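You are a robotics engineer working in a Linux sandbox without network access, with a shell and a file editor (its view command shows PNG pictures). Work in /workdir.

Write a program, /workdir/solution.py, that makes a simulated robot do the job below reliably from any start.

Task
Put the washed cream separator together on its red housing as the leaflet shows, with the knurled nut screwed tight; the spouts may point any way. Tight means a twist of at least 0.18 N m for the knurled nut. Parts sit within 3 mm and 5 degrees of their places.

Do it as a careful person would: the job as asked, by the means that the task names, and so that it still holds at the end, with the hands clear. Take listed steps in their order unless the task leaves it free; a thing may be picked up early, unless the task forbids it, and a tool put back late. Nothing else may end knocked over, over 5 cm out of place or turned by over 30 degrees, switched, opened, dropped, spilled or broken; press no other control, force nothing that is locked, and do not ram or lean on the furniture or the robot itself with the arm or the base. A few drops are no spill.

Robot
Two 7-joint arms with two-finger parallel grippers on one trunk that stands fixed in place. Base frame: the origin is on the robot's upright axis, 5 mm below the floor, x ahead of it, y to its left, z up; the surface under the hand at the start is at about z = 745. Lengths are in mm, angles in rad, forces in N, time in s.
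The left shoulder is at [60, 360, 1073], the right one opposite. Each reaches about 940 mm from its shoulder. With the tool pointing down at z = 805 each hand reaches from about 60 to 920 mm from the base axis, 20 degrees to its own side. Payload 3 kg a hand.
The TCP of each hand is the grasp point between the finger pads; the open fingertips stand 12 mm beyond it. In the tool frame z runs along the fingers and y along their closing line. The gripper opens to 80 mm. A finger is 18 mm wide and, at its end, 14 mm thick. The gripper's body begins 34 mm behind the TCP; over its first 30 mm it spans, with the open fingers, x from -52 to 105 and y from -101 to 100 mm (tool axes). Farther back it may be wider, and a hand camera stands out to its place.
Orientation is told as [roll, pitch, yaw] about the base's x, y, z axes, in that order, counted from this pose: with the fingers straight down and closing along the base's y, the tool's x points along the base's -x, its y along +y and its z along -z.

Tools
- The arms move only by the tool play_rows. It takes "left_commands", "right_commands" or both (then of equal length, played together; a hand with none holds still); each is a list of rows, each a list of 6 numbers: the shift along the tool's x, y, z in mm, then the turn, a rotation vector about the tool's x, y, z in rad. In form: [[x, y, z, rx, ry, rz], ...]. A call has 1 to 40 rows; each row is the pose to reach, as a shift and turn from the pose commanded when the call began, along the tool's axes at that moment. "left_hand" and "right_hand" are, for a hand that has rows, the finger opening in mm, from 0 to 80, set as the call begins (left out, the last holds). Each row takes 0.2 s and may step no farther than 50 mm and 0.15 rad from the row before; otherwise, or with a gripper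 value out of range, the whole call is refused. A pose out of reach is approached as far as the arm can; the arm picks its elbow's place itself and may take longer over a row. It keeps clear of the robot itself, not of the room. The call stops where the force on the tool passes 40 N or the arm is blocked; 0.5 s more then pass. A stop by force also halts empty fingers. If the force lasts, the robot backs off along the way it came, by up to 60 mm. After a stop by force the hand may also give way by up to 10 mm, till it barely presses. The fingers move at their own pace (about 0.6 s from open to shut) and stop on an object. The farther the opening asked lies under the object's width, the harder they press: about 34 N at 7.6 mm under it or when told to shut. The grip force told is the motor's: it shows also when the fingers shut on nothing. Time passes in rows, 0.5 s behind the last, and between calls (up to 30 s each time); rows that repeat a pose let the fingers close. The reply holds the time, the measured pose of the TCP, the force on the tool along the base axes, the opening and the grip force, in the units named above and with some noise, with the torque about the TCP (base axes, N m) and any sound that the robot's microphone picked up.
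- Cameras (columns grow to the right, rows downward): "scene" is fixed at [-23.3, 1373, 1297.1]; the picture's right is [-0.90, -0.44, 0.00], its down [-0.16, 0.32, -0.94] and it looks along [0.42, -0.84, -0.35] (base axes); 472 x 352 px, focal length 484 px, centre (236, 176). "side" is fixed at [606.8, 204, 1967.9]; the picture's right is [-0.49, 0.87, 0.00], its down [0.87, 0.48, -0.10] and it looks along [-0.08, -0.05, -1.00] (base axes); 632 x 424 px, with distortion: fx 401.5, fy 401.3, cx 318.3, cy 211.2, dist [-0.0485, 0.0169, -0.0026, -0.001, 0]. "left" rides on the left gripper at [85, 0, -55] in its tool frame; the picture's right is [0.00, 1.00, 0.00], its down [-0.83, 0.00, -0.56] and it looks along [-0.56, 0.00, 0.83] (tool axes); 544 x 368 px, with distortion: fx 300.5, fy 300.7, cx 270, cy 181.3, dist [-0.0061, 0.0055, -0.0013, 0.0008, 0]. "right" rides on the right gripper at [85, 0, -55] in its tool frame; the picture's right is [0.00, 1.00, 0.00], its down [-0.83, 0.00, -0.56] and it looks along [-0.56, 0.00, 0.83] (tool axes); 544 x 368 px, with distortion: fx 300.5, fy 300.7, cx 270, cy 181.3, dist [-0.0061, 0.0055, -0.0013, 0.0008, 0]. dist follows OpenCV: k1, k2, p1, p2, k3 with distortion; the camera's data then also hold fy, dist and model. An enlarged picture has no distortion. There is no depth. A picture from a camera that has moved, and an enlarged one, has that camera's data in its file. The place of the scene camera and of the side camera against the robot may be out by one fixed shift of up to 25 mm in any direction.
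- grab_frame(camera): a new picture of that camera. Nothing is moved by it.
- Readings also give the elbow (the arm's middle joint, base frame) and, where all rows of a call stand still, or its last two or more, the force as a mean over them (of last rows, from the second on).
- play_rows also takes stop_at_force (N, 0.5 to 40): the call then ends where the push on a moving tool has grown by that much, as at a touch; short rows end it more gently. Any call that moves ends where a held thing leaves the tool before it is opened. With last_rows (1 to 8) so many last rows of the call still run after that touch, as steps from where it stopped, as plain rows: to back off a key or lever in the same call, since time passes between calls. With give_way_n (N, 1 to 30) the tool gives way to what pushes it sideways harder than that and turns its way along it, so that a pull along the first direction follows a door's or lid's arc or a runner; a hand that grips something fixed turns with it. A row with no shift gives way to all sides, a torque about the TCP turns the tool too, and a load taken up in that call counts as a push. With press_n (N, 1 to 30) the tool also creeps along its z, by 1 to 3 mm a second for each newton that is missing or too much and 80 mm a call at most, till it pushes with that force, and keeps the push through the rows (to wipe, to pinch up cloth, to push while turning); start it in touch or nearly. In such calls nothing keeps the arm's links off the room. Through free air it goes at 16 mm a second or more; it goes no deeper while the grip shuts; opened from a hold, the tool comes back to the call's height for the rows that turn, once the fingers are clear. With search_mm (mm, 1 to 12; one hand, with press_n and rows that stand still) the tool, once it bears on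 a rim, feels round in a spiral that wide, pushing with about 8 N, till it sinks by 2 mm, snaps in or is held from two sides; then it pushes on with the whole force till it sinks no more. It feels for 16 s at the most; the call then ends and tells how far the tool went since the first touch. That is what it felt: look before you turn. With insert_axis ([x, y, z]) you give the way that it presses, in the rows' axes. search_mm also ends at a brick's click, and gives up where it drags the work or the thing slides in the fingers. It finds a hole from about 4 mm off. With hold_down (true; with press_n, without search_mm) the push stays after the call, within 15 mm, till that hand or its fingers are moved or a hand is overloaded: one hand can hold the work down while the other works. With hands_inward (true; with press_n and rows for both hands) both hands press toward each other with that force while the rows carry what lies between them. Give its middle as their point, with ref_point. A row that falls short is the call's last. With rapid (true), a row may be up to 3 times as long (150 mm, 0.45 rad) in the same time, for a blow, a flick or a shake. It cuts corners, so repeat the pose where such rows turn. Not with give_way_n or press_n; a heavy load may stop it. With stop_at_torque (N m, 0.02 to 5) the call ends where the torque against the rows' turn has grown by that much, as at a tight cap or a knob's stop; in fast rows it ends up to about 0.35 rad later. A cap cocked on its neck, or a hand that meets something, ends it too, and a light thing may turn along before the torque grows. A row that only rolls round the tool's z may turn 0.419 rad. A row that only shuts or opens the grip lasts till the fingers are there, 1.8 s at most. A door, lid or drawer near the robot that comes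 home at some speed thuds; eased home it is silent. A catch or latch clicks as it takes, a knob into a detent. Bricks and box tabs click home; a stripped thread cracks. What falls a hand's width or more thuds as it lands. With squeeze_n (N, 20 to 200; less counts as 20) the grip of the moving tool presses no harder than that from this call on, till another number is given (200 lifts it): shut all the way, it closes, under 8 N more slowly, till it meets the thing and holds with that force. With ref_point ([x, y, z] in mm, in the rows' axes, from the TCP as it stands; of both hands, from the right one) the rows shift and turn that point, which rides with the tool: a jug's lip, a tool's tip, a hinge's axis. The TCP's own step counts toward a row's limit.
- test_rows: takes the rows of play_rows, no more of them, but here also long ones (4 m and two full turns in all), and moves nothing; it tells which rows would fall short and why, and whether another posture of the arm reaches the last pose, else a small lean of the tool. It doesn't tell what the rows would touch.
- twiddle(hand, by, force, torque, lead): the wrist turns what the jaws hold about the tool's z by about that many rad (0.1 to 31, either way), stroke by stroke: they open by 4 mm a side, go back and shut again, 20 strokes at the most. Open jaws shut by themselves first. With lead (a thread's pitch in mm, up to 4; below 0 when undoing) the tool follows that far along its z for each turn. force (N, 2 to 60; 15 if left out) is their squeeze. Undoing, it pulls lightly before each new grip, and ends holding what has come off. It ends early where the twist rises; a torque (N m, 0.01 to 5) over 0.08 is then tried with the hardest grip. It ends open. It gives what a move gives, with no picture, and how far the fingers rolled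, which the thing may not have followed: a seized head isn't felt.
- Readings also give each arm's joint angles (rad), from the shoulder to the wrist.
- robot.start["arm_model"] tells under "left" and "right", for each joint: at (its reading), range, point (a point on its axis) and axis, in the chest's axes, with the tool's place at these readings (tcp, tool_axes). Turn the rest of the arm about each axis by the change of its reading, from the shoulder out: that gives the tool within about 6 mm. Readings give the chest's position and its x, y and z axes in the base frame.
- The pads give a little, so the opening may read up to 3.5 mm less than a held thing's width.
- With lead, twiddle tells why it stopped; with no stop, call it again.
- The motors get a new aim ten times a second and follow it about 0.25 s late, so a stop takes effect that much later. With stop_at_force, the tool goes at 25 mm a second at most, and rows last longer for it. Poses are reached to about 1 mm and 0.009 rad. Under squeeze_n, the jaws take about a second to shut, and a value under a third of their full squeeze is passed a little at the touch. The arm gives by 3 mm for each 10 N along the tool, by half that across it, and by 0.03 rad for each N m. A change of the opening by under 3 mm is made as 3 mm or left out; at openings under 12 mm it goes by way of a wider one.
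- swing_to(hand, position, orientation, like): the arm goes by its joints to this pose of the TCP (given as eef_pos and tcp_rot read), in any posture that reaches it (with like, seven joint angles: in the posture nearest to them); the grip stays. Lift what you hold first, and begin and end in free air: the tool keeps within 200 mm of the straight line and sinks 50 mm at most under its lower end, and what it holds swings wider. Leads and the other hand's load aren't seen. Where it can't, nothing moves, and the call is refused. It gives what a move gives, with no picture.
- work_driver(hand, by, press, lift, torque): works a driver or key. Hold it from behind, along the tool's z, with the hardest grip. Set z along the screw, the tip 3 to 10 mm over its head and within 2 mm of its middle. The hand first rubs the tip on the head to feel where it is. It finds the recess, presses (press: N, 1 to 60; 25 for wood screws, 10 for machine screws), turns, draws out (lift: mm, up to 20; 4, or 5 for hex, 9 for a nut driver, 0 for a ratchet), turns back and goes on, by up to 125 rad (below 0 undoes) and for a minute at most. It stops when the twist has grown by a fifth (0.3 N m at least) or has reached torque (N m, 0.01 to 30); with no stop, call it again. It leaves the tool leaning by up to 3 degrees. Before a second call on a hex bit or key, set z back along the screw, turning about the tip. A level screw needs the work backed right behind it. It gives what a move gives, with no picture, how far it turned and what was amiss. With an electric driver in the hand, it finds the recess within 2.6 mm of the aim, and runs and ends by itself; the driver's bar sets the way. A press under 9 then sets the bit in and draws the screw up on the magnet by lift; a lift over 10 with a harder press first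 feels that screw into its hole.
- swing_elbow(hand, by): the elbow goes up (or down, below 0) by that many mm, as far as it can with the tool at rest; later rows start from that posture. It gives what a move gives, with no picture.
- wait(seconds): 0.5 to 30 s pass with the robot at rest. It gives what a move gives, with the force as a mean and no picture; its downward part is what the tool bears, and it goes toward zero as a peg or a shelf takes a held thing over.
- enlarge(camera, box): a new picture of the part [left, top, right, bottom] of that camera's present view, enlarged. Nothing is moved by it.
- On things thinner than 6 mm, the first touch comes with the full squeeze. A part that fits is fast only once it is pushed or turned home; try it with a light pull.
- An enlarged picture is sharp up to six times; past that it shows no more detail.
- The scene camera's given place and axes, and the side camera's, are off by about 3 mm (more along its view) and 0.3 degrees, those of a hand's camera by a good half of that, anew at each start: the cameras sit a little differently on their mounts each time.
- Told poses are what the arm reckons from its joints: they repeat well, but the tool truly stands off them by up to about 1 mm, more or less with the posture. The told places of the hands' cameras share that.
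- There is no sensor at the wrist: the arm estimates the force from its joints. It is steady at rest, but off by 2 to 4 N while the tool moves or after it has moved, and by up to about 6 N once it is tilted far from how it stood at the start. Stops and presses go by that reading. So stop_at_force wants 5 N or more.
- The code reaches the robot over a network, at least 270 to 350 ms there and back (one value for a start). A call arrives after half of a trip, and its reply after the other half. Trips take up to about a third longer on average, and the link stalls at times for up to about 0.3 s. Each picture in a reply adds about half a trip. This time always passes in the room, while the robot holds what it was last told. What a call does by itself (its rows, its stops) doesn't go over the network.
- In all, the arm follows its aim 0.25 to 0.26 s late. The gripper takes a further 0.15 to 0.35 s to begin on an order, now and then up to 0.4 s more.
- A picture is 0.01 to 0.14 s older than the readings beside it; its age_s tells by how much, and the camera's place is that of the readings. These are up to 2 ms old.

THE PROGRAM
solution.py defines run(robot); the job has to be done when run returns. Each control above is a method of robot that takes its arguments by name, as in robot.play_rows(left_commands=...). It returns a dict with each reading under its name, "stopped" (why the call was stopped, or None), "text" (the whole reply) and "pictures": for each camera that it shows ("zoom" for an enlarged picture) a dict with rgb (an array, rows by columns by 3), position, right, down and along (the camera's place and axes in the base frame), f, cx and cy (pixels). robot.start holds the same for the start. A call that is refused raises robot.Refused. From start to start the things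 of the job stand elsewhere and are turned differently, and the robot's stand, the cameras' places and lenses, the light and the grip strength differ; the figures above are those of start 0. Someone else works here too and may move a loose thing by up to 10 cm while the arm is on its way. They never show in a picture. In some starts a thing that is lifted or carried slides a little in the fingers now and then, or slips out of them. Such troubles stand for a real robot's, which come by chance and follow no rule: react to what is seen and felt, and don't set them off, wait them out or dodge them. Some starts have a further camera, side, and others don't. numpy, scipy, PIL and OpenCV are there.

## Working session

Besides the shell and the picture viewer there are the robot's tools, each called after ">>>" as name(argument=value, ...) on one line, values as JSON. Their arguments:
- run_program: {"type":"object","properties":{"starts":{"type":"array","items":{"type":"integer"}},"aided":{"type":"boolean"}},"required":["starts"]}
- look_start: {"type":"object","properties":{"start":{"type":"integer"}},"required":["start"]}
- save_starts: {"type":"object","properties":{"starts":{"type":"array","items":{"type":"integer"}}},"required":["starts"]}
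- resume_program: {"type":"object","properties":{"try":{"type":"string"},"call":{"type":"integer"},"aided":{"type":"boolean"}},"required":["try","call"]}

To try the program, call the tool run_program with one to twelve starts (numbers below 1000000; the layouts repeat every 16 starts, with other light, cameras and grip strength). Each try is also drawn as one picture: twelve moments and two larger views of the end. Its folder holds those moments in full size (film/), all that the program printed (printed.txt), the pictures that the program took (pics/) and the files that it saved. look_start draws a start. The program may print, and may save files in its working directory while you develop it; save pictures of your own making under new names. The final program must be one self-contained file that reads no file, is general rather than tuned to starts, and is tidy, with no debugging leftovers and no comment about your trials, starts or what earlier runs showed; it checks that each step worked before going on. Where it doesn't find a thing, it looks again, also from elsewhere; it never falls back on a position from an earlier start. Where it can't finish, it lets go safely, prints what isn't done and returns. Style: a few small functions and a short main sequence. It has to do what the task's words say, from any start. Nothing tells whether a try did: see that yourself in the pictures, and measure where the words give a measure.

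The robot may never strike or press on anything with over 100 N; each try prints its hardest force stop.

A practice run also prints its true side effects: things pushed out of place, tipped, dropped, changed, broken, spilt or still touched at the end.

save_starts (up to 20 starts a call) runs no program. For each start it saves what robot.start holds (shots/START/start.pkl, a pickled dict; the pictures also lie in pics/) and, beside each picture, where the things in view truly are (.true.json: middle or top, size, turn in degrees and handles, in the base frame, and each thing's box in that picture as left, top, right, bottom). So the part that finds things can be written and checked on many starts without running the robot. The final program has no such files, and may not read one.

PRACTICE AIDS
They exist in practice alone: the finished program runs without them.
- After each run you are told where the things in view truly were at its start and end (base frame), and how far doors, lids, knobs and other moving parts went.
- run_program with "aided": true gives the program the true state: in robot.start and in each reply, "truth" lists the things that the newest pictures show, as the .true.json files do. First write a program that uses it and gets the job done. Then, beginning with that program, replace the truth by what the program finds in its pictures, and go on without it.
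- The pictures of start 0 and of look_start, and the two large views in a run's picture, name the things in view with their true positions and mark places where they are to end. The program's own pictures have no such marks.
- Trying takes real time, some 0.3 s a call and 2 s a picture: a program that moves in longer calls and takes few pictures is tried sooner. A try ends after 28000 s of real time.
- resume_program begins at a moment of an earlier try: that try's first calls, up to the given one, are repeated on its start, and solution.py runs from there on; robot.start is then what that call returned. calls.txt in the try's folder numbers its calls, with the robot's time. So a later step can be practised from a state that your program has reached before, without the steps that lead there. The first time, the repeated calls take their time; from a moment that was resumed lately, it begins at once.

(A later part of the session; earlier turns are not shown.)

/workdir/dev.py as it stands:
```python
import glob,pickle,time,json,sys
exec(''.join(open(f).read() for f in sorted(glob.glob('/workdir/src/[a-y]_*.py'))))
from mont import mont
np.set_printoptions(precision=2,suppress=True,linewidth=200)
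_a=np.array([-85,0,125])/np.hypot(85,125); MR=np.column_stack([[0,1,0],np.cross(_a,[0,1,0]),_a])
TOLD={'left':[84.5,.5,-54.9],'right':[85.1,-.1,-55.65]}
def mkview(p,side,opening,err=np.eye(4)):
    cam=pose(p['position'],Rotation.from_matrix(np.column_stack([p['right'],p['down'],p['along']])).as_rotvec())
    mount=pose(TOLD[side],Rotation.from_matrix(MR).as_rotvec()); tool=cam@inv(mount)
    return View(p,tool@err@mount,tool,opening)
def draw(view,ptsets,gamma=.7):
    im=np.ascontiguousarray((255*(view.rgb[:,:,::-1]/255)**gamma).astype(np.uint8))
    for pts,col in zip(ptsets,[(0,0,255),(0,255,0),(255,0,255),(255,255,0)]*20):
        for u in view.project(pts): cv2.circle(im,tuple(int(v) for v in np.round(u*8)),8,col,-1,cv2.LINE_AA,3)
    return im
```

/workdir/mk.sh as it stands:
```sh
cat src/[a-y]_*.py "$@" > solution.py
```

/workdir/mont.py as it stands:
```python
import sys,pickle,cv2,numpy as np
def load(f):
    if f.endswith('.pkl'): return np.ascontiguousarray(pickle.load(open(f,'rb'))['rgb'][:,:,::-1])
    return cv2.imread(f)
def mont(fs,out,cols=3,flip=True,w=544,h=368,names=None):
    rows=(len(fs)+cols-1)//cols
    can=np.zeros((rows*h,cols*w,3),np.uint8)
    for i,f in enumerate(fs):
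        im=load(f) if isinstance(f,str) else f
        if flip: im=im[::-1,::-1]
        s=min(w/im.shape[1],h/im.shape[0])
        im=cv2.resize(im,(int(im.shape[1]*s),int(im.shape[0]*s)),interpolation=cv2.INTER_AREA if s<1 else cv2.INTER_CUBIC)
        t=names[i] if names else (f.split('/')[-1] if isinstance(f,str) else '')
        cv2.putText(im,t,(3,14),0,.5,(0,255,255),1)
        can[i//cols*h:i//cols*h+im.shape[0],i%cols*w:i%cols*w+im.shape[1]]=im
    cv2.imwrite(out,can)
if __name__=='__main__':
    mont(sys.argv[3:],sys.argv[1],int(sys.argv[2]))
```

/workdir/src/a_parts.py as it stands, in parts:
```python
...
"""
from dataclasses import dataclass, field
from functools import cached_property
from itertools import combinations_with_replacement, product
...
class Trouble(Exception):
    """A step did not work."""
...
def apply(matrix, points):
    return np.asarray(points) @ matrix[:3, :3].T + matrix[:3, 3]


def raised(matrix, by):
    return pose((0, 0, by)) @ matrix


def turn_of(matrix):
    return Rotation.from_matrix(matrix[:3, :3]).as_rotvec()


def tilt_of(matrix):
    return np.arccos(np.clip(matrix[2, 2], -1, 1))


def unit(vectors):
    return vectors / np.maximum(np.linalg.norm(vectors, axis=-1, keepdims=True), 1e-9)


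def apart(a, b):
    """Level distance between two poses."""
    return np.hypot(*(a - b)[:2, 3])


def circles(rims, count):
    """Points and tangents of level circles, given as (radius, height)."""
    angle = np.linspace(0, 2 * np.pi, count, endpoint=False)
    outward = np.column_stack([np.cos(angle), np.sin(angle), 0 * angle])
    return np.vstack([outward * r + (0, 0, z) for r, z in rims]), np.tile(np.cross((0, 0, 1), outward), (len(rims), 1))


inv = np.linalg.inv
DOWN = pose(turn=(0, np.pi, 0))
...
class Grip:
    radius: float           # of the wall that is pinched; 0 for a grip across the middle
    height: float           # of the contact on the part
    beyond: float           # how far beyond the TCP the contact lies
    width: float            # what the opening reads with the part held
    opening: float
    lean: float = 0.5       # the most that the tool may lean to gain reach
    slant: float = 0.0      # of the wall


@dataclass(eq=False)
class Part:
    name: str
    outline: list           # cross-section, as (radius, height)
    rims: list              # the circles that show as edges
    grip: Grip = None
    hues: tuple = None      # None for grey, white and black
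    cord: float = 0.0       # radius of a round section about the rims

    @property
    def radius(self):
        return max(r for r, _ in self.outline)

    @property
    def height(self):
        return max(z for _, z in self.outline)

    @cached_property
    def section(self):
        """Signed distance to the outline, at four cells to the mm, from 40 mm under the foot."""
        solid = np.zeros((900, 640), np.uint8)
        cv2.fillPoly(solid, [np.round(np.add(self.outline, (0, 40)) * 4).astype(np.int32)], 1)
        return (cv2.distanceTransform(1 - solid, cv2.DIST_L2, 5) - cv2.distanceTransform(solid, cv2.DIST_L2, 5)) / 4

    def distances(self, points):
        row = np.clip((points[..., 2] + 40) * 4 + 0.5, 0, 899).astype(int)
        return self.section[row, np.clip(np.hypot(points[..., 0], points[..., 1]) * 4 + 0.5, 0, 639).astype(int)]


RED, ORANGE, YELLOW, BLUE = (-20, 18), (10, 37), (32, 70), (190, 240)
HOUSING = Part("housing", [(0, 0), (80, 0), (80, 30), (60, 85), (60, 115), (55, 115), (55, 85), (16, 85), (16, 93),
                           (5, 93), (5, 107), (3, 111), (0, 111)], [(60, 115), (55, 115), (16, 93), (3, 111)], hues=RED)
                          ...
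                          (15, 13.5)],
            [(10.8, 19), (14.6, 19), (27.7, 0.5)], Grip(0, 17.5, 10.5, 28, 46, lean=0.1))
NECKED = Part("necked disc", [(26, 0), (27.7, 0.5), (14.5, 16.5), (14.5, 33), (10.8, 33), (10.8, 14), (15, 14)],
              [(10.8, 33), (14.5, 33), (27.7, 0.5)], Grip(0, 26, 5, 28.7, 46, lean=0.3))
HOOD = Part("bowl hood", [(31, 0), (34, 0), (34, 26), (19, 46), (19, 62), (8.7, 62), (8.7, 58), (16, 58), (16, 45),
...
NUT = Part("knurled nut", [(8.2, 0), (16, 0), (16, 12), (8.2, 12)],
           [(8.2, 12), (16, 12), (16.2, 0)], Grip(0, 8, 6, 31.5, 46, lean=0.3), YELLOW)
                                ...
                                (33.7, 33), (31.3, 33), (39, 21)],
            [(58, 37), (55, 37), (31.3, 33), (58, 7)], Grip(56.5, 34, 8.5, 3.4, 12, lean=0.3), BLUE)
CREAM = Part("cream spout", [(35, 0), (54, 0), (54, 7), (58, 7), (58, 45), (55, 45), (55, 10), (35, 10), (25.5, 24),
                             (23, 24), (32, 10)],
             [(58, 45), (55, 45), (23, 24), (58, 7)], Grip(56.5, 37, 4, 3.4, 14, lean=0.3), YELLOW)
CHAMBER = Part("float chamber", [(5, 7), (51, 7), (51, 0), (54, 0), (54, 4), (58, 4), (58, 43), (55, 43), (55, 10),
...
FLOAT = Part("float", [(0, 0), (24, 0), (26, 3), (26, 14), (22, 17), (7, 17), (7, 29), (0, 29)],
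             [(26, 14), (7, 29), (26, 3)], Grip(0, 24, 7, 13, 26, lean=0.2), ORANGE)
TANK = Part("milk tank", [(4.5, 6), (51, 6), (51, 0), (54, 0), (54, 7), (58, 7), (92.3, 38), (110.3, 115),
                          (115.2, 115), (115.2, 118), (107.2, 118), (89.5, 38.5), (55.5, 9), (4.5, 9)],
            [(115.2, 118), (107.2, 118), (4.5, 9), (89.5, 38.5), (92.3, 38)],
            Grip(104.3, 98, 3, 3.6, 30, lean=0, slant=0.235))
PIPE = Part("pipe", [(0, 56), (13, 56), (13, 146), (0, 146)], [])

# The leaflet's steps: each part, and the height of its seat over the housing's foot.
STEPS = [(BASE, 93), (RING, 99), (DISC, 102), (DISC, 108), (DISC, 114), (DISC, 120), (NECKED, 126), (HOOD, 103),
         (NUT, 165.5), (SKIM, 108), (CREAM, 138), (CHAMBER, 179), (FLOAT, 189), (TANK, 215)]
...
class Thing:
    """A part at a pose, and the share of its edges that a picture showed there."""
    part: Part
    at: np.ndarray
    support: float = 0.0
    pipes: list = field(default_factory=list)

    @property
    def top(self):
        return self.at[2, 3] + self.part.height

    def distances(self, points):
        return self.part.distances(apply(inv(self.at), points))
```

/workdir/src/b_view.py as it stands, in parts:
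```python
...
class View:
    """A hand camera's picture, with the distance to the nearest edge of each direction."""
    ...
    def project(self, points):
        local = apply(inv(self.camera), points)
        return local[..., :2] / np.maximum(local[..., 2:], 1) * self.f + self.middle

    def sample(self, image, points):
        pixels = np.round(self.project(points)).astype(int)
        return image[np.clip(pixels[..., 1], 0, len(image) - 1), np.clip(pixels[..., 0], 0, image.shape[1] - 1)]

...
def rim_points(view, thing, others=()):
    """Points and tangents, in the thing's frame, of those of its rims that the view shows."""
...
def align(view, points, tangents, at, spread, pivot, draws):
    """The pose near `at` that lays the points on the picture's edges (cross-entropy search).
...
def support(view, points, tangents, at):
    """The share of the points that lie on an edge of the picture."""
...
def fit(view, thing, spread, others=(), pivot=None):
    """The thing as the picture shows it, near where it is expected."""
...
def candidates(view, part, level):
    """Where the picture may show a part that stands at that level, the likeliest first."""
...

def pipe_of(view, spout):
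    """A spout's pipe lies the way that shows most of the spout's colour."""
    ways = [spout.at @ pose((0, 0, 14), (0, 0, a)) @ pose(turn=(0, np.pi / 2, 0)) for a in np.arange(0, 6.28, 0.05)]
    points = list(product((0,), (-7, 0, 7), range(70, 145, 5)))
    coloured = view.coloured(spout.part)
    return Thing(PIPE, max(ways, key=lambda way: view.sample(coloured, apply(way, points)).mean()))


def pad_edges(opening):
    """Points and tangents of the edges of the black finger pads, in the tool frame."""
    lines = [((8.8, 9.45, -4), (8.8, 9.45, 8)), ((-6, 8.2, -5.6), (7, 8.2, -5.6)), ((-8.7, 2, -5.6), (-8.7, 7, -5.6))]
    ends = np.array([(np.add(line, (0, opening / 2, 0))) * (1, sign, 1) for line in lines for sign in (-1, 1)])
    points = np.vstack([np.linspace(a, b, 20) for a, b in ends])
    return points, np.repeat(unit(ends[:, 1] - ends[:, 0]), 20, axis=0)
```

```bash
cd /workdir && python - <<'EOF'
s=open('src/a_parts.py').read()
s=s.replace("from dataclasses import dataclass, field","from dataclasses import dataclass, replace")
s=s.replace('''def tilt_of(matrix):''','''def yaw_of(matrix):
    return np.arctan2(-matrix[0, 1], matrix[1, 1])


def turned(matrix, by):
    """The pose turned on the spot about the upright."""
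    return pose(matrix[:3, 3], (0, 0, by)) @ pose(-matrix[:3, 3]) @ matrix


def tilt_of(matrix):''')
s=s.replace('''    cord: float = 0.0       # radius of a round section about the rims
''','''    cord: float = 0.0       # radius of a round section about the rims
    pipe: float = 0.0       # how far a pipe reaches along the part's x
''')
s=s.replace('''        row = np.clip((points[..., 2] + 40) * 4 + 0.5, 0, 899).astype(int)
        return self.section[row, np.clip(np.hypot(points[..., 0], points[..., 1]) * 4 + 0.5, 0, 639).astype(int)]
''','''        x, y, z = np.moveaxis(points, -1, 0)
        row, column = np.clip((z + 40) * 4 + 0.5, 0, 899), np.clip(np.hypot(x, y) * 4 + 0.5, 0, 639)
        to_body = self.section[row.astype(int), column.astype(int)]
        if not self.pipe:
            return to_body
        return np.minimum(to_body, np.hypot(x - np.clip(x, self.radius + 10, self.pipe), np.hypot(y, z - 14)) - 11)
''')
s=s.replace("lean=0.3), BLUE)","lean=0.3), BLUE, pipe=144)").replace("3.4, 14, lean=0.3), YELLOW)","3.4, 14, lean=0.3), YELLOW, pipe=144)")
s=s.replace('''PIPE = Part("pipe", [(0, 56), (13, 56), (13, 146), (0, 146)], [])\n''','')
s=s.replace("    pipes: list = field(default_factory=list)\n","")
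s=s.replace("lean: float = 0.5 ","lean: float = 0.3 ").replace(", lean=0.3)",")").replace("26, lean=0.2)","26)").replace("46, lean=0.1)","46, lean=0.2)").replace("3.6, 30, lean=0,","3.6, 36, lean=0.1,")
s=s.replace('''    slant: float = 0.0      # of the wall
''','''    slant: float = 0.0      # of the wall

    def tool(self, at, yaw, side=1, lean=0.0):
        """The tool's pose for this grip on a part at `at`."""
        wall = pose(turn=(0, 0, yaw - yaw_of(at))) @ pose((0, side * self.radius, self.height), (-side * self.slant, 0, 0))
        return at @ wall @ pose(turn=(0, -lean, 0)) @ DOWN @ pose((0, 0, -self.beyond))
''')
open('src/a_parts.py','w').write(s)
s=open('src/b_view.py').read()
a=s.index('def pipe_of(');b=s.index('def pad_edges(')
s=s[:a]+'''def along_pipe(view, spout):
    """A spout's pose, turned to where the picture shows its pipe."""
    points = list(product(range(70, 145, 5), (-7, 0, 7), (14,)))
    coloured = view.coloured(spout.part) * view.free
    ways = [turned(spout.at, angle) for angle in np.arange(0, 2 * np.pi, 0.05)]
    return max(ways, key=lambda way: view.sample(coloured, apply(way, points)).mean())


'''+s[b:]
open('src/b_view.py','w').write(s)
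EOF
cat > src/c_hand.py <<'EOF'
# ---------------------------------------------------------------- a hand

def camera_pose(picture):
    axes = np.column_stack([picture[axis] for axis in ("right", "down", "along")])
    return pose(picture["position"], Rotation.from_matrix(axes).as_rotvec())


@lru_cache
def hand_points(opening):
    """Points of the fingers, the palm, the box on its back, the camera and the wrist, in the tool frame."""
    gap = opening / 2
    blocks = [((-8, gap, -5), (8, gap + 14, 12), 8), ((-11, gap + 13, -34), (11, gap + 25, -22), 12),
              ((-19, 0, -35), (19, 101, -34), 9), ((-28, 0, -105), (28, 101, -70), 35),
              ((-52, 0, -82), (-28, 16, -46), 18), ((82, 0, -75), (110, 14, -50), 15),
              ((-45, 0, -150), (65, 70, -115), 40)]
    half = np.vstack([list(product(*(np.linspace(a, b, int(np.ceil((b - a) / step)) + 1) for a, b in zip(low, high))))
                      for low, high, step in blocks])
    return np.vstack([half, half * (1, -1, 1)])


def clearance(points, things):
    return min((thing.distances(points).min() for thing in things), default=np.inf)


class Hand:
    def __init__(self, robot, side):
        self.robot, self.side, self.sign = robot, side, 1 if side == "left" else -1
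        self.reply, self.picture = robot.start, robot.start["pictures"][side]
        self.shoulder = np.add(robot.start["chest position"], robot.start["arm_model"][side]["point"][0])
        self.roll_range = robot.start["arm_model"][side]["range"][6]
        self.rest = pose(self.shoulder + (320, 40, 30)) @ DOWN
        self.aim = self.pose
        self.told_mount = self.mount = inv(self.pose) @ camera_pose(self.picture)
        self.load = None    # what the fingers hold, with its pose in the tool frame

    def reading(self, name):
        return np.array(self.reply[f"{self.side}_{name}"], float)

    @property
    def pose(self):
        return pose(self.reading("eef_pos"), Rotation.from_euler("xyz", self.reading("tcp_rot")).as_rotvec()) @ DOWN

    @property
    def opening(self):
        return float(self.reading("opening"))

    def bearing(self, at):
        x, y = at[:2, 3] - self.shoulder[:2]
        return np.arctan2(y, x)

    def roll(self, tool):
        """About what the last joint reads at this pose."""
        return (self.sign * (yaw_of(tool) - self.bearing(tool)) + 3.9) % (2 * np.pi) - 3.9

    def wrist(self, tool):
        x, y, _ = apply(inv(tool), self.shoulder)
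        return apply(tool, 88 * unit(np.array((x, y, 0))) - (0, 0, 207))

    def strain(self, tool):
        """0 where the arm is at ease, rising as it is stretched or folded, infinite out of reach."""
        span = np.linalg.norm(self.wrist(tool) - self.shoulder)
        return max(0, span - 685, (245 - span) / 2) / 20 if 188 < span < 712 else np.inf

    def rows(self, poses):
        changes = [inv(self.aim) @ goal for goal in poses]
        rows = np.array([[*change[:3, 3], *turn_of(change)] for change in changes])
        if np.abs(rows[:, 3:5]).max() < 1e-3:
            rows[:, 5] = np.unwrap(rows[:, 5])
        return {f"{self.side}_commands": rows.tolist()}

    def play(self, poses, opening=None, **options):
        """One call of rows through these poses. A stop is trouble, unless it is the touch that was asked for."""
        if opening is not None:
            options[f"{self.side}_hand"] = float(opening)
        self.reply = self.robot.play_rows(**self.rows(poses), **options)
        stop, error = self.reply["stopped"], inv(self.pose) @ poses[-1]
        if stop and "as was asked" in stop:
            way = unit((poses[-1] - self.aim)[:3, 3])
            self.aim = pose(way * (way @ (self.pose - self.aim)[:3, 3])) @ self.aim
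        elif stop or np.linalg.norm(error[:3, 3]) > 8 or np.linalg.norm(turn_of(error)) > 0.1:
            self.aim = self.pose
            raise Trouble(stop or f"the {self.side} hand fell short")
        else:
            self.aim = poses[-1]

    def move(self, *goals, step=45, **options):
        """Straight lines through the goals, each eased in and out."""
        poses = []
        for start, goal in zip((self.aim, *goals), goals):
            change = inv(start) @ goal
            shift, turn = change[:3, 3], turn_of(change)
            count = int(np.ceil(max(np.linalg.norm(shift) / step, np.linalg.norm(turn) / 0.135, 1e-6)))
            shares = [1.0] if count == 1 else np.append(np.arange(count) + 0.5, count) / count
            poses += [start @ pose(shift * share, turn * share) for share in shares]
        for first in range(0, len(poses), 22):
            self.play(poses[first:first + 22], **options)
            if self.reply["stopped"]:
                break

    def feel(self, goal):
        """Go slowly to the goal, or till something is touched. Tells how much of the way is left."""
        self.move(goal, step=5, stop_at_force=8)
        return np.linalg.norm((goal - self.pose)[:3, 3])

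    def settle(self, goal):
        """Go to a pose and take out the error that friction leaves."""
        self.move(goal, step=15)
        for _ in range(3):
            error = (goal - self.pose)[:3, 3]
            if np.abs(error).max() < 0.4:
                break
            self.play([pose(np.clip(0.7 * error, -1, 1)) @ self.aim] * 2)

    def travel(self, goal, level, opening=None):
        """Go up, across and down to the goal, the hand and its load passing over that level."""
        start, end = self.over(self.aim, level), self.over(goal, level)
        yaw = self.bearing(end) - self.bearing(start) + self.sign * (self.roll(end) - self.roll(start))
        halfway = [turned(pose((end - start)[:3, 3] / 2) @ start, yaw / 2)] if abs(yaw) > 2.5 else []
        self.move(start, step=30)
        self.move(*halfway, end, goal, opening=opening)

    def over(self, tool, level):
        points = hand_points(40)
        if self.load:
            points = np.vstack([points, apply(self.load.at, circles(self.load.part.outline, 12)[0])])
        return raised(tool, max(0, level - apply(tool, points)[:, 2].min()))

    def grip(self, opening):
        self.play([self.aim] * 3, opening)

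    def look(self, points=None):
        """A picture, enlarged on the points if some are given."""
        size = np.array(self.picture["rgb"].shape[1::-1])
        low, high = np.zeros(2), size
        if points is not None:
            pixels = np.clip(View(self.picture, self.pose @ self.mount, self.pose, 0).project(points), 0, size)
            span = size * np.clip((np.ptp(pixels, axis=0) / size).max(), 0.18, 1)
            low = np.clip((pixels.min(0) + pixels.max(0) - span) / 2, 0, size - span)
            high = low + span
        picture = self.robot.enlarge(camera=self.side, box=[int(v) for v in (*low, *high)])["pictures"]["zoom"]
        tool = camera_pose(picture) @ inv(self.told_mount)
        return View(picture, tool @ self.mount, tool, self.opening)

    def look_at(self, *things):
        rims = [[(r + 10, z + extra) for r, z in thing.part.rims for extra in (-4, 4)] for thing in things]
        return self.look(np.vstack([apply(thing.at, circles(wider, 12)[0]) for thing, wider in zip(things, rims)]))

    def look_at_load(self, *others):
        """Measure anew how the load lies in the fingers. Gives the picture."""
        part = self.load.part
        if not -2.5 < self.opening - part.grip.width < 3:
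            raise Trouble(f"the {part.name} is not held as it should be")
        view = self.look_at(Thing(part, self.pose @ self.load.at), *others)
        for shift, tilt in ((2, 0.06), (5, 0.2)):
            seen = fit(view, Thing(part, view.tool @ self.load.at), (shift, shift, shift, tilt, tilt, 0),
                       pivot=inv(self.load.at)[:3, 3])
            if seen.support > 0.6:
                self.load = Thing(part, inv(view.tool) @ seen.at)
                return view
        raise Trouble(f"the {part.name} does not show in the fingers")

    def calibrate(self):
        """Find how the camera truly sits on its mount, from where it sees the finger pads."""
        for opening in (40, 30, 50):
            self.grip(opening)
            points, tangents = pad_edges(self.opening)
            view = self.look(apply(self.pose, points * 1.3))
            seen = align(view, points, tangents, view.tool, np.array((2.5, 2.5, 2.5, 0, 0, 0)), np.zeros(3), 4000)
            if support(view, points, tangents, seen) > 0.6:
                self.mount = inv(seen) @ view.camera
                return


EOF
sed -i 's/from functools import cached_property/from functools import cached_property, lru_cache/' src/a_parts.py
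cat > src/d_bench.py <<'EOF'
# ---------------------------------------------------------------- what is where

LOOKOUTS = [(450, 350), (640, 150), (450, -350), (640, -150), (450, -20), (640, -380), (450, 20), (640, 480)]


class Bench:
    """The two hands, the stack from the housing up, and the loose things that have been seen."""

    def __init__(self, robot):
        self.hands = [Hand(robot, "left"), Hand(robot, "right")]
        self.stack, self.loose, self.on_table = [], [], []

    @property
    def table(self):
        return self.stack[0].at[2, 3] if self.stack else 745

    @property
    def clear(self):
        """The level over which nothing is in the way."""
        return max([self.table + TANK.height] + [thing.top for thing in self.stack]) + 20

    @property
    def rim(self):
        """The uppermost of the parts that make up the stack's outer wall."""
        return [thing for thing in self.stack if thing.part.radius > 50][-1]

    def seat(self, height):
        return pose((*self.rim.at[:2, 3], self.table + height))

    def other(self, hand):
        return self.hands[hand is self.hands[0]]

    def park(self, hand):
        if not np.allclose(hand.aim, hand.rest):
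            hand.travel(hand.rest, self.clear)

    def go(self, hand, goal, opening=None):
        self.park(self.other(hand))
        hand.travel(goal, self.clear, opening)

    def search(self, parts, first=()):
        """Look down from one place after the other, till all these parts have been seen."""
        for place in [*first, *LOOKOUTS, None]:
            missing = Counter(parts) - Counter(thing.part for thing in self.loose)
            if not missing:
                return
            if place is None:
                raise Trouble("not found: " + ", ".join(part.name for part in missing))
            self.scan(place)

    def scan(self, place):
        """Look down on a place and note the things that are new."""
        hand = self.hands[int(place[1] < 0)]
        way = np.array((place[0], max(place[1], -380))) - hand.shoulder[:2]
        post = pose((*hand.shoulder[:2] + unit(way) * np.clip(np.hypot(*way), 380, 600), self.table + 400))
        self.go(hand, turned(post, hand.bearing(pose((*place, 0)))) @ pose(turn=(0, 0.35, 0)) @ DOWN, 80)
        view = hand.look()
        parts = Counter([HOUSING] + [part for part, _ in STEPS]) - Counter(thing.part for thing in self.stack)
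        guesses = [guess for part in parts for guess in candidates(view, part, self.table) if guess.support > 0.5]
        guesses.sort(key=lambda guess: -guess.support)
        tried, misses = [], 0
        for guess in guesses:
            known = self.stack + self.loose
            taken = any(apart(guess.at, thing.at) < max(guess.part.radius, thing.part.radius) for thing in known)
            if misses > 3 or guess in tried or taken or len(rim_points(view, guess, known)[0]) < 80:
                continue
            rivals = [rival for rival in guesses if rival.support > guess.support - 0.2
                      and apart(rival.at, guess.at) < 40]
            tried += rivals
            close = hand.look_at(*rivals)
            best = max((fit(close, rival, (4, 4, 6, 0, 0, 0), known) for rival in rivals), key=lambda t: t.support)
            if best.support < 0.7:
                misses += 1
                continue
            self.loose.append(replace(best, at=along_pipe(view, best)) if best.part.pipe else best)
            self.on_table.append(best.at)

    def measure_stack(self, hand, rise=0.0):
        """Look at the stack's rim from close by."""
        for yaw in (0, 0.6, -0.6):
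            tool = turned(raised(self.rim.at, self.rim.part.height + 85), hand.bearing(self.rim.at) + yaw - yaw_of(self.rim.at))
            leaning = [tool @ pose((-20 - 150 * lean, 0, 0), (0, -lean, 0)) @ DOWN for lean in (0, 0.15, 0.3)]
            self.go(hand, min(leaning, key=hand.strain), 80)
            if self.follow_rim(hand.look_at(self.rim), (3, 3, rise, 0, 0, 0)):
                return
        raise Trouble(f"the {self.rim.part.name} does not show from close by")

    def follow_rim(self, view, spread, load=()):
        """Shift the stack to where this picture shows its rim, if it shows enough of it."""
        others = [*load, *self.stack]
        seen = fit(view, self.rim, spread, others)
        if seen.support < 0.7 or len(rim_points(view, seen, others)[0]) < 50:
            return False
        shift = pose((seen.at - self.rim.at)[:3, 3])
        for thing in self.stack:
            thing.at = shift @ thing.at
        return True

    def free_places(self, part):
        """Places for a part on the table, in front of the housing and amid those where things have stood."""
        places = [pose((*(a + b)[:2, 3] / 2, self.table)) for a, b in combinations_with_replacement(self.on_table, 2)]
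        around = circles([(r, 10) for r in np.linspace(0, max(part.radius, part.pipe), 8)], 24)[0]
        return [place for place in places if place[0, 3] < self.rim.at[0, 3]
                and clearance(apply(place, around), self.stack + self.loose) > 30]


EOF
cat > src/e_plan.py <<'EOF'
# ---------------------------------------------------------------- choosing a grip

@dataclass
class Plan:
    cost: float
    hand: Hand
    take: np.ndarray    # the tool's pose where the part is taken
    give: np.ndarray    # and where it is put


def effort(bench, hand, tool, opening, things):
    """How awkward it is to come down on this pose among the things; infinite where it can't be done."""
    strain = max(hand.strain(at) for at in (tool, raised(tool, 60), hand.over(tool, bench.clear + 30)))
    if strain == np.inf:
        return strain
    near = [thing for thing in things if apart(thing.at, tool) < 330]
    swept = np.vstack([apply(raised(tool, by), hand_points(opening)) for by in (0, 30, 60, 90, 120)])
    room = min(clearance(swept, near), clearance(hand.wrist(tool) + circles([(70, -55)], 12)[0], near))
    return strain + 0.25 * hand.roll(tool) ** 2 + 3 * max(0, 1 - room / 25) ** 2 if room > 3 else np.inf


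def ways_to_grip(bench, hand, grip, at, side, lean, things):
    """The easiest (effort, tool pose) for one kind of grip, out of all ways round."""
    tools = [grip.tool(at, hand.bearing(at) + hand.sign * roll, side, lean) for roll in np.arange(-1.75, 1.6, 0.25)]
    rated = [(effort(bench, hand, tool, grip.opening, things), tool) for tool in tools]
    return sorted((way for way in rated if way[0] < np.inf), key=lambda way: way[0])[:8]


def overhang(thing, at, others):
    """How much a spout's pipe would be in the way of the things still to be picked up."""
    if not thing.part.pipe:
        return 0
    tip = at @ pose((thing.part.pipe, 0, 0))
    return sum(4 * max(0, 1 - (apart(tip, other.at) - other.part.radius) / 130) for other in others)


def plan_carry(bench, thing, target, upright=False):
    """The easiest way for one hand to bring the thing to the target, or None."""
    grip, plans = thing.part.grip, []
    others = [other for other in bench.loose if other is not thing]
    around = [others + bench.stack * int(apart(at, bench.rim.at) > 30) for at in (thing.at, target)]
    leans = [lean for lean in np.arange(-3, 7) / 10 if abs(lean) <= (0 if upright else grip.lean)]
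    for hand, side, lean in product(bench.hands, (1, -1) if grip.radius else (1,), leans):
        if min(hand.sign * thing.at[1, 3], hand.sign * target[1, 3]) < -230:
            continue
        takes = ways_to_grip(bench, hand, grip, thing.at, side, lean, around[0])
        gives = takes and ways_to_grip(bench, hand, grip, target, side, lean, around[1])
        for (taking, take), (giving, give) in product(takes, gives):
            cost = taking + giving + 4 * abs(lean) + overhang(thing, give @ inv(take) @ thing.at, others)
            plans.append(Plan(cost + apart(take, hand.rest) / 1000, hand, take, give))
    return min(plans, key=lambda plan: plan.cost, default=None)


def plan_relay(bench, thing, seat):
    """Where no hand reaches both the thing and its seat: the way to a place from which one does."""
    nearer = min(bench.hands, key=lambda hand: apart(hand.rest, seat))
    handy = pose((520, 60 * nearer.sign, 0))
    options = []
    for place in sorted(bench.free_places(thing.part), key=lambda place: apart(place, handy))[:24:3]:
        onward = plan_carry(bench, Thing(thing.part, place), seat, upright=thing.part is NUT)
        plan = onward and plan_carry(bench, thing, place)
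        if plan:
            options.append((plan.cost + onward.cost, plan, place))
    if not options:
        raise Trouble(f"the {thing.part.name} is out of reach")
    return min(options, key=lambda option: option[0])[1:]


EOF
cat > src/f_act.py <<'EOF'
# ---------------------------------------------------------------- taking and putting

def take(bench, thing, plan):
    hand, part, grip = plan.hand, thing.part, thing.part.grip
    hold = inv(thing.at) @ plan.take
    over_top = part.height - grip.height + 12 - grip.beyond
    bench.loose.remove(thing)
    bench.go(hand, raised(plan.take, over_top + 35), grip.opening)
    for _ in range(3):
        seen = fit(hand.look_at(thing), thing, (4, 4, 4, 0, 0, 0), bench.stack)
        if seen.support < 0.6:
            raise Trouble(f"the {part.name} is no longer where it was")
        moved, thing = np.linalg.norm((seen.at - thing.at)[:3, 3]), seen
        if moved < 5:
            break
        hand.move(raised(thing.at @ hold, over_top + 35))
    hand.settle(raised(thing.at @ hold, over_top + 5))
    if hand.feel(raised(hand.aim, -over_top - 5)) > 3:
        raise Trouble(f"the fingers met something on the way to the {part.name}")
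    if not hand.reply["stopped"]:
        hand.settle(thing.at @ hold)
    hand.load = Thing(part, inv(hand.pose) @ thing.at)
    hand.grip(0)
    hand.feel(raised(hand.aim, 20))
    hand.look_at_load()


def tool_for(hand, tool, target):
    """The pose, turned like `tool`, that has the hand's load stand upright at the target."""
    return turned(target, yaw_of(tool @ hand.load.at)) @ inv(hand.load.at)


def line_up(bench, hand, height, gap, offset):
    """Bring the load over its seat, measuring both in one picture."""
    view = hand.look_at_load(bench.rim)
    bench.follow_rim(view, (1.5, 1.5, 0, 0, 0, 0), [Thing(hand.load.part, view.tool @ hand.load.at)])
    hand.settle(tool_for(hand, hand.aim, pose((*offset, gap)) @ bench.seat(height)))


def lower_on_seat(bench, hand, give, height):
    """Thread the load on the stack, as far down as the hand can follow it."""
    part, hover = hand.load.part, bench.clear - bench.table - height
    bench.go(hand, tool_for(hand, give, bench.seat(height + hover)))
    for offset in [(0, 0), (0, 0), (1.2, 0), (-0.6, 1), (-0.6, -1)]:
        line_up(bench, hand, height, hover, offset)
        start, points = hand.aim, apply(hand.aim, hand_points(part.grip.opening))
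        way = next((way for way in np.arange(hover) if clearance(points - (0, 0, way), bench.stack) < 2.5), hover)
        if part.radius > 50 and hover > 20 and hand.feel(raised(start, 11 - hover)) < 3:
            line_up(bench, hand, height, 11, offset)
        hand.feel(raised(hand.aim, (start - hand.aim)[2, 3] - way - (way == hover)))
        hand.look_at_load()
        slack = 15 if part is NUT else 2.5 if way == hover else hover - way + 8
        if off_seat(Thing(part, hand.pose @ hand.load.at), bench.seat(height)) < slack:
            return
        hand.move(start, step=10)
    raise Trouble(f"the {part.name} does not go down on its seat")


def off_seat(thing, seat):
    """How far a thing is off its seat: to the side, or in height at its bearing rim."""
    rise = abs((thing.at - seat)[2, 3]) + tilt_of(thing.at) * min(thing.part.radius, 55)
    return max(apart(thing.at, seat), rise)


def let_go(hand):
    grip, part = hand.load.part.grip, hand.load.part
    hand.load = None
    hand.grip(min(80, max(grip.opening, hand.opening + 8)))
    hand.move(raised(hand.aim, part.height - grip.height + 50), step=15)


def set_down(bench, hand, give, place):
    bench.go(hand, tool_for(hand, give, raised(place, 30)))
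    hand.look_at_load()
    hand.move(tool_for(hand, give, raised(place, 15)), step=10)
    hand.feel(raised(hand.aim, -15.5))
    bench.loose.insert(0, Thing(hand.load.part, turned(place, yaw_of(hand.pose @ hand.load.at))))
    let_go(hand)


def check_seat(bench, hand, part, height, yaw=0.0):
    """Whether the part sits on its seat. One that lies askew there counts as loose again."""
    seat = bench.seat(height)
    view = hand.look_at(Thing(part, seat), bench.rim)
    for lift, tilt in ((0, 0.03), (6, 0.12)):
        seen = fit(view, Thing(part, turned(raised(seat, lift), yaw)), (2, 2, 2 + lift, tilt, tilt, 0), bench.stack)
        if seen.support > 0.65 and off_seat(seen, seat) < 2.8:
            bench.stack.append(Thing(part, pose((*seen.at[:2, 3], seat[2, 3]), (0, 0, yaw))))
            return True
    if seen.support > 0.65 and seen.at[2, 3] > seat[2, 3]:
        bench.loose.insert(0, seen)
    return False


# ---------------------------------------------------------------- the nut

PITCH = 2.0     # mm a turn
TIGHT = 0.32    # N m, well over what the task asks
HOLD_HOOD = Grip(0, 23, 8, 67.5, 80)


def helix(tool, by, pitch):
    count = int(np.ceil(abs(by) / 0.4)) or 1
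    return [turned(raised(tool, -angle * pitch / (2 * np.pi)), -angle) for angle in by * np.arange(1, count + 1) / count]


def centre_on_nut(bench, hand):
    """Set the open fingers round the nut. Tells how high it stands over the housing's foot."""
    nut = Thing(NUT, pose(hand.pose[:3, 3] - (0, 0, 14)))
    nut = fit(hand.look_at(nut), nut, (2, 2, 2, 0.03, 0.03, 0), bench.stack)
    if nut.support < 0.6 or apart(nut.at, bench.rim.at) > 4:
        raise Trouble("the nut is not on its thread")
    hand.settle(pose(nut.at[:3, 3] + (0, 0, 14.5), (0, 0, yaw_of(hand.aim))) @ DOWN)
    return nut.at[2, 3] - bench.table


def run_down(bench, hand, height):
    """Spin the nut down in long strokes, till it is home or takes the bowl round with it."""
    back, forth = (np.array(hand.roll_range) + (0.35, -0.35))[::-hand.sign]
    heights = [np.inf] * 2
    hand.play(helix(hand.aim, hand.sign * (hand.reading("joint angles")[6] - back), 0))
    for _ in range(16):
        pressed = raised(hand.aim, -2.5)
        stroke = helix(pressed, hand.sign * (hand.reading("joint angles")[6] - forth), 0.75 * PITCH)
        hand.play([hand.aim, hand.aim, pressed, *stroke], 0)
        eased = raised(hand.aim, 2.5)
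        hand.play([eased] * 3 + helix(eased, hand.sign * (hand.reading("joint angles")[6] - back), 0), 42)
        heights.append(centre_on_nut(bench, hand))
        if heights[-1] > heights[-3] - 0.8 or height + 1 > heights[-1] > heights[-2] - 0.6:
            break


def hold_hood(bench, hand):
    """Grip the hood from the side, under the hand at the nut. Gives the pose to draw back to."""
    hood, turner = bench.stack[-1], bench.other(hand)
    ways = []
    for yaw, lean in product(np.arange(0.3, 1.7, 0.15), (1.19, 1.08)):
        tool = HOLD_HOOD.tool(hood.at, -hand.sign * yaw, lean=lean)
        cost = effort(bench, hand, tool @ pose((0, 0, -70)), 80, bench.loose) + effort(bench, hand, tool, 80, bench.loose)
        ways.append((cost - 0.5 * hand.roll(tool) ** 2 + abs(yaw - 1.4) - lean, tool))
    cost, tool = min(ways, key=lambda way: way[0])
    if cost == np.inf:
        raise Trouble("there is no room to hold the hood")
    facing = pose(turner.aim[:3, 3], (0, 0, yaw_of(tool) + np.pi + 0.45)) @ DOWN
    turner.play(helix(turner.aim, turner.sign * (turner.roll(turner.aim) - turner.roll(facing)), 0))
    away = raised(tool @ pose((0, 0, -150)), 30)
    hand.travel(away, bench.table + TANK.height + 20, 80)
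    return away, tool


def twist(hand, holder):
    """One short stroke at the nut. Tells the most twist that the holding hand felt."""
    start, felt = hand.aim, [0.0]
    hand.grip(0)
    zero = hand.reply[f"{holder.side}_ft_torque"][2]
    while max(felt) < TIGHT and len(felt) < 14:
        hand.play(helix(hand.aim, 0.07, PITCH))
        felt.append(zero - hand.reply[f"{holder.side}_ft_torque"][2])
    hand.grip(42)
    hand.move(start)
    return max(felt)


def tighten(bench, hand, height):
    """The bowl turns freely on its spindle, so the other hand holds it against the nut's twist."""
    holder = bench.other(hand)
    away, tool = hold_hood(bench, holder)
    try:
        holder.move(tool @ pose((0, 0, -50)), step=25)
        if holder.feel(tool) > 4:
            raise Trouble("the fingers met something on the way to the hood")
        holder.grip(0)
        if abs(holder.opening - HOLD_HOOD.width) > 4:
            raise Trouble("the hood is not held")
        for stroke in range(40):
            felt, stands = twist(hand, holder), centre_on_nut(bench, hand)
            if felt >= (TIGHT if stroke < 2 else 0.25) and stands < height + 2:
                return
        raise Trouble("the nut does not come tight")
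    finally:
        holder.grip(80)
        holder.move(tool @ pose((0, 0, -50)), away, step=25)
        bench.park(holder)


EOF
cat > src/g_main.py <<'EOF'
# ---------------------------------------------------------------- the job

def bring(bench, thing, height):
    """Bring a thing to its seat, or a step nearer to it. Tells whether it sits there now."""
    part, seat = thing.part, bench.seat(height)
    plan = plan_carry(bench, thing, seat, upright=part is NUT)
    if not plan:
        plan, place = plan_relay(bench, thing, seat)
        take(bench, thing, plan)
        set_down(bench, plan.hand, plan.give, place)
        return False
    hand = plan.hand
    if part is TANK:    # it will hide its seat
        bench.measure_stack(hand)
    take(bench, thing, plan)
    lower_on_seat(bench, hand, plan.give, height)
    yaw = yaw_of(hand.pose @ hand.load.at)
    if part is NUT:
        run_down(bench, hand, height)
        tighten(bench, hand, height)
    let_go(hand)
    return check_seat(bench, hand, part, height, yaw)


def install(bench, part, height):
    for _ in range(6):
        bench.search([part])
        thing = next(thing for thing in bench.loose if thing.part is part)
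        try:
            if bring(bench, thing, height):
                return
        except Trouble as trouble:
            print(f"{part.name}: {trouble}")
            if any(hand.load for hand in bench.hands):
                raise
            bench.scan(thing.at[:2, 3])
    raise Trouble(f"the {part.name} could not be put in its place")


def run(robot):
    bench, steps = Bench(robot), list(STEPS)
    try:
        for hand in bench.hands:
            hand.travel(hand.rest, bench.table + 330)
            hand.calibrate()
        bench.search([HOUSING] + [part for part, _ in STEPS])
        bench.stack = [next(thing for thing in bench.loose if thing.part is HOUSING)]
        bench.loose.remove(bench.rim)
        bench.measure_stack(bench.hands[int(bench.rim.at[1, 3] < 0)], rise=3)
        while steps:
            install(bench, *steps[0])
            steps.pop(0)
    except (Trouble, robot.Refused) as trouble:
        print(f"Stopped: {trouble}. Not done:", ", ".join(part.name for part, _ in steps))
        return
    for hand in bench.hands:
        bench.park(hand)
EOF
cat > hooks.py <<'EOF'


import pickle,sys,time
np.set_printoptions(precision=1,suppress=True,linewidth=200)
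LOG=open('log.txt','w'); NOW=[0,0]
def log(*a): print('%5.0f'%NOW[0],*a,file=LOG,flush=True)
_print=print
def print(*a,**k):
    _print(*a,**k)
    if 'file' not in k: log('PRINT',*a)
def _wrap(owner,name,after):
    f=owner[name] if isinstance(owner,dict) else getattr(owner,name)
    def g(*a,**k):
        try: r=f(*a,**k)
        except Trouble as e:
            if name=='play': log('TROUBLE',a[0].side,str(e)[:200],a[0].pose[:3,3],'goal',a[1][-1][:3,3],a[0].reading('contact_force'),a[0].opening,a[0].reading('joint angles'))
            raise
        after(r,*a,**k); return r
    owner.__setitem__(name,g) if isinstance(owner,dict) else setattr(owner,name,g)
def _who():
    f=sys._getframe(3); n=[]
    while f and len(n)<2:
        if f.f_code.co_name not in('g','<genexpr>','<listcomp>'): n.append(f.f_code.co_name)
        f=f.f_back
    return n
def _fit(r,view,thing,*a,**k):
    w=_who()
    if not hasattr(view,'n'): NOW[1]+=1; view.n=NOW[1]; view.b=[]; view.name=w[0]
    view.b.append((r.part.name,r.at))
    pickle.dump(dict(pic=dict(rgb=view.rgb,f=view.f,cx=view.middle[0],cy=view.middle[1]),camera=view.camera,tool=view.tool,opening=view.opening,bodies=view.b),open(f'v{view.n:03d}_{view.name}.pkl','wb'))
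    log('  v%d'%view.n,'<'.join(w),r.part.name,r.at[:3,3],'tilt %.1f'%np.degrees(tilt_of(r.at)),'d',(r.at-thing.at)[:3,3],'q %.2f'%r.support,'op',view.opening)
def _play(r,h,poses,*a,**k):
    NOW[0]=h.reply['time_s']
    extra=[(k,v) for k,v in h.reply.items() if not k.startswith(('left','right','chest','text','time','stopped','truth','pict'))]
    if extra: log('  EXTRA',extra)
def _plan(r,bench,thing,target,**k):
    if _who()[0]!='plan_relay': log('PLAN',thing.part.name,thing.at[:2,3],r and (r.hand.side,'cost %.2f'%r.cost,'rolls %.2f %.2f'%(r.hand.roll(r.take),r.hand.roll(r.give)),'lean %.2f'%(np.pi-tilt_of(r.take))))
G=globals()
_wrap(G,'fit',_fit); _wrap(Hand,'play',_play); _wrap(G,'plan_carry',_plan)
_wrap(G,'plan_relay',lambda r,*a:log('RELAY',r[0].hand.side,r[1][:2,3],'cost %.2f'%r[0].cost))
_wrap(Hand,'feel',lambda r,h,g:log('  feel left %.1f'%r,(h.pose-g)[:3,3],'touch' if h.reply['stopped'] else '',h.reading('contact_force')))
_wrap(Hand,'calibrate',lambda r,h:log('calib',(h.mount-h.told_mount)[:3,3]))
_wrap(G,'twist',lambda r,h,o:log('TWIST',r,'brake joints',o.reading('joint angles')))
_wrap(G,'check_seat',lambda r,b,h,p,*a:log('SEAT',p.name,r,'cpu %.0f'%time.process_time()))
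_wrap(Bench,'scan',lambda r,b,p:log('SCAN',p,len(b.loose),'cpu %.0f'%time.process_time()))
EOF
sh mk.sh hooks.py; python -c "
exec(open('solution.py').read())"; rm -f log.txt
```

```text
(no output)
```

```bash
cd /workdir && python - <<'EOF'
import re
def sub(f,a,b):
    s=open(f).read(); assert a in s,(f,a); open(f,'w').write(s.replace(a,b))
sub('src/a_parts.py',"from dataclasses","from collections import Counter\nfrom dataclasses")
sub('src/c_hand.py','''        if np.abs(rows[:, 3:5]).max() < 1e-3:
            rows[:, 5]''','''        rows[:, 5]''')
sub('src/f_act.py','''    return [turned(raised(tool, -angle * pitch / (2 * np.pi)), -angle) for angle in by * np.arange(1, count + 1) / count]''','''    return [tool @ pose((0, 0, a * pitch / (2 * np.pi)), (0, 0, a)) for a in by * np.arange(1, count + 1) / count]''')
sub('src/f_act.py','''    heights = [np.inf] * 2
''','''    heights = [np.inf] * 2
    hand.move(pose(hand.aim[:3, 3], (0, 0, yaw_of(hand.aim))) @ DOWN)
''')
sub('src/d_bench.py',"others = [*load, *self.stack]","others = [thing for thing in (*load, *self.stack) if thing is not self.rim]")
EOF
cat > sub.py <<'EOF'
def sub(f,a,b):
    f='/workdir/'+f; s=open(f).read(); assert a in s,(f,a); open(f,'w').write(s.replace(a,b))
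def between(f,a,b,new):
    f='/workdir/'+f; s=open(f).read(); i=s.index(a); j=s.index(b,i+1) if b else len(s); open(f,'w').write(s[:i]+new+s[j:])
EOF
cat > sv.py <<'EOF'
from dev import *
BY={p.name:p for p in globals().copy().values() if isinstance(p,Part)}
def lv(f):
    d=pickle.load(open(f,'rb')); return View(d['pic'],d['camera'],d['tool'],d['opening']),[Thing(BY[n],a) for n,a in d['bodies']]
def get(run,n): return lv(glob.glob(f'/workdir/runs/{run}/v{int(n):03d}*')[0])
def overlay(v,b): return draw(v,[apply(t.at,rim_points(v,t)[0][::3]) for t in b])
if __name__=='__main__':
    ims=[];names=[]
    for a in sys.argv[1:]:
        if '_' in a: run_=a; continue
        ims.append(overlay(*get(run_,a))); names.append(run_+' '+a)
    big=len(ims)<=6
    mont(ims,'pics/m1.png',min(len(ims),3 if big else 4),names=names,w=544 if big else 400,h=368 if big else 272)
EOF
sh mk.sh hooks.py
```

```text
(no output)
```

>>> run_program(starts=[0])

```text
start 0: the program ran to its end; ended at 167 s after 99 calls; force stops 0; side effects: none; picture: runs/017_start0/film.png
truly, at the start (base frame, mm): bowl base middle [355.0, 213.0, 788.0], turned -92.0 degrees; rubber ring middle [713.0, 275.0, 759.0], turned -90.0 degrees; cone disc middle [417.0, 93.0, 754.0], turned 5.0 degrees; cone disc middle [545.0, -368.0, 754.0], turned 120.0 degrees; cone disc middle [365.0, -117.0, 754.0], turned -76.0 degrees; cone disc middle [359.0, -216.0, 754.0], turned -20.0 degrees; necked disc middle [374.0, -8.0, 761.0], turned 154.0 degrees; bowl hood middle [348.0, 665.0, 776.0], turned 97.0 degrees; skim milk spout middle [646.0, -44.0, 763.0], turned -87.0 degrees; cream spout middle [540.0, -139.0, 767.0], turned 94.0 degrees; float chamber middle [441.0, 362.0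, 766.0], turned -64.0 degrees; float middle [455.0, 516.0, 759.0], turned 28.0 degrees; milk tank middle [715.0, 556.0, 804.0], turned 108.0 degrees; knurled nut middle [544.0, 51.0, 751.0], turned -90.0 degrees; leaflet middle [856.0, -161.0, 877.0], turned -96.0 degrees; ring rest middle [713.0, 275.0, 751.0], turned 0.0 degrees
truly, at the end (base frame, mm): bowl base middle [552.0, 189.0, 881.0], turned -84.0 degrees; rubber ring middle [714.0, 284.0, 759.0], turned -88.0 degrees; cone disc middle [417.0, 93.0, 754.0], turned 5.0 degrees; cone disc middle [545.0, -368.0, 754.0], turned 120.0 degrees; cone disc middle [365.0, -117.0, 754.0], turned -76.0 degrees; cone disc middle [359.0, -216.0, 754.0], turned -20.0 degrees; necked disc middle [374.0, -8.0, 761.0], turned 154.0 degrees; bowl hood middle [348.0, 665.0, 776.0], turned 97.0 degrees; skim milk spout middle [646.0, -44.0, 763.0], turned -87.0 degrees; cream spout middle [540.0, -139.0, 767.0], turned 94.0 degrees; float chamber middle [441.0, 362.0, 766.0], turned -64.0 degrees; float middle [455.0, 516.0, 759.0], turned 28.0 degrees; milk tank middle [715.0, 556.0, 804.0], turned 108.0 degrees; knurled nut middle [544.0, 51.0, 751.0], turned -90.0 degrees; ring rest middle [714.0, 278.0, 751.0], turned -1.0 degrees
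rubber ring: the rubber ring is not held as it should be
Stopped: the rubber ring is not held as it should be. Not done: rubber ring, cone disc, cone disc, cone disc, cone disc, necked disc, bowl hood, knurled nut, skim milk spout, cream spout, float chamber, float, milk tank
```

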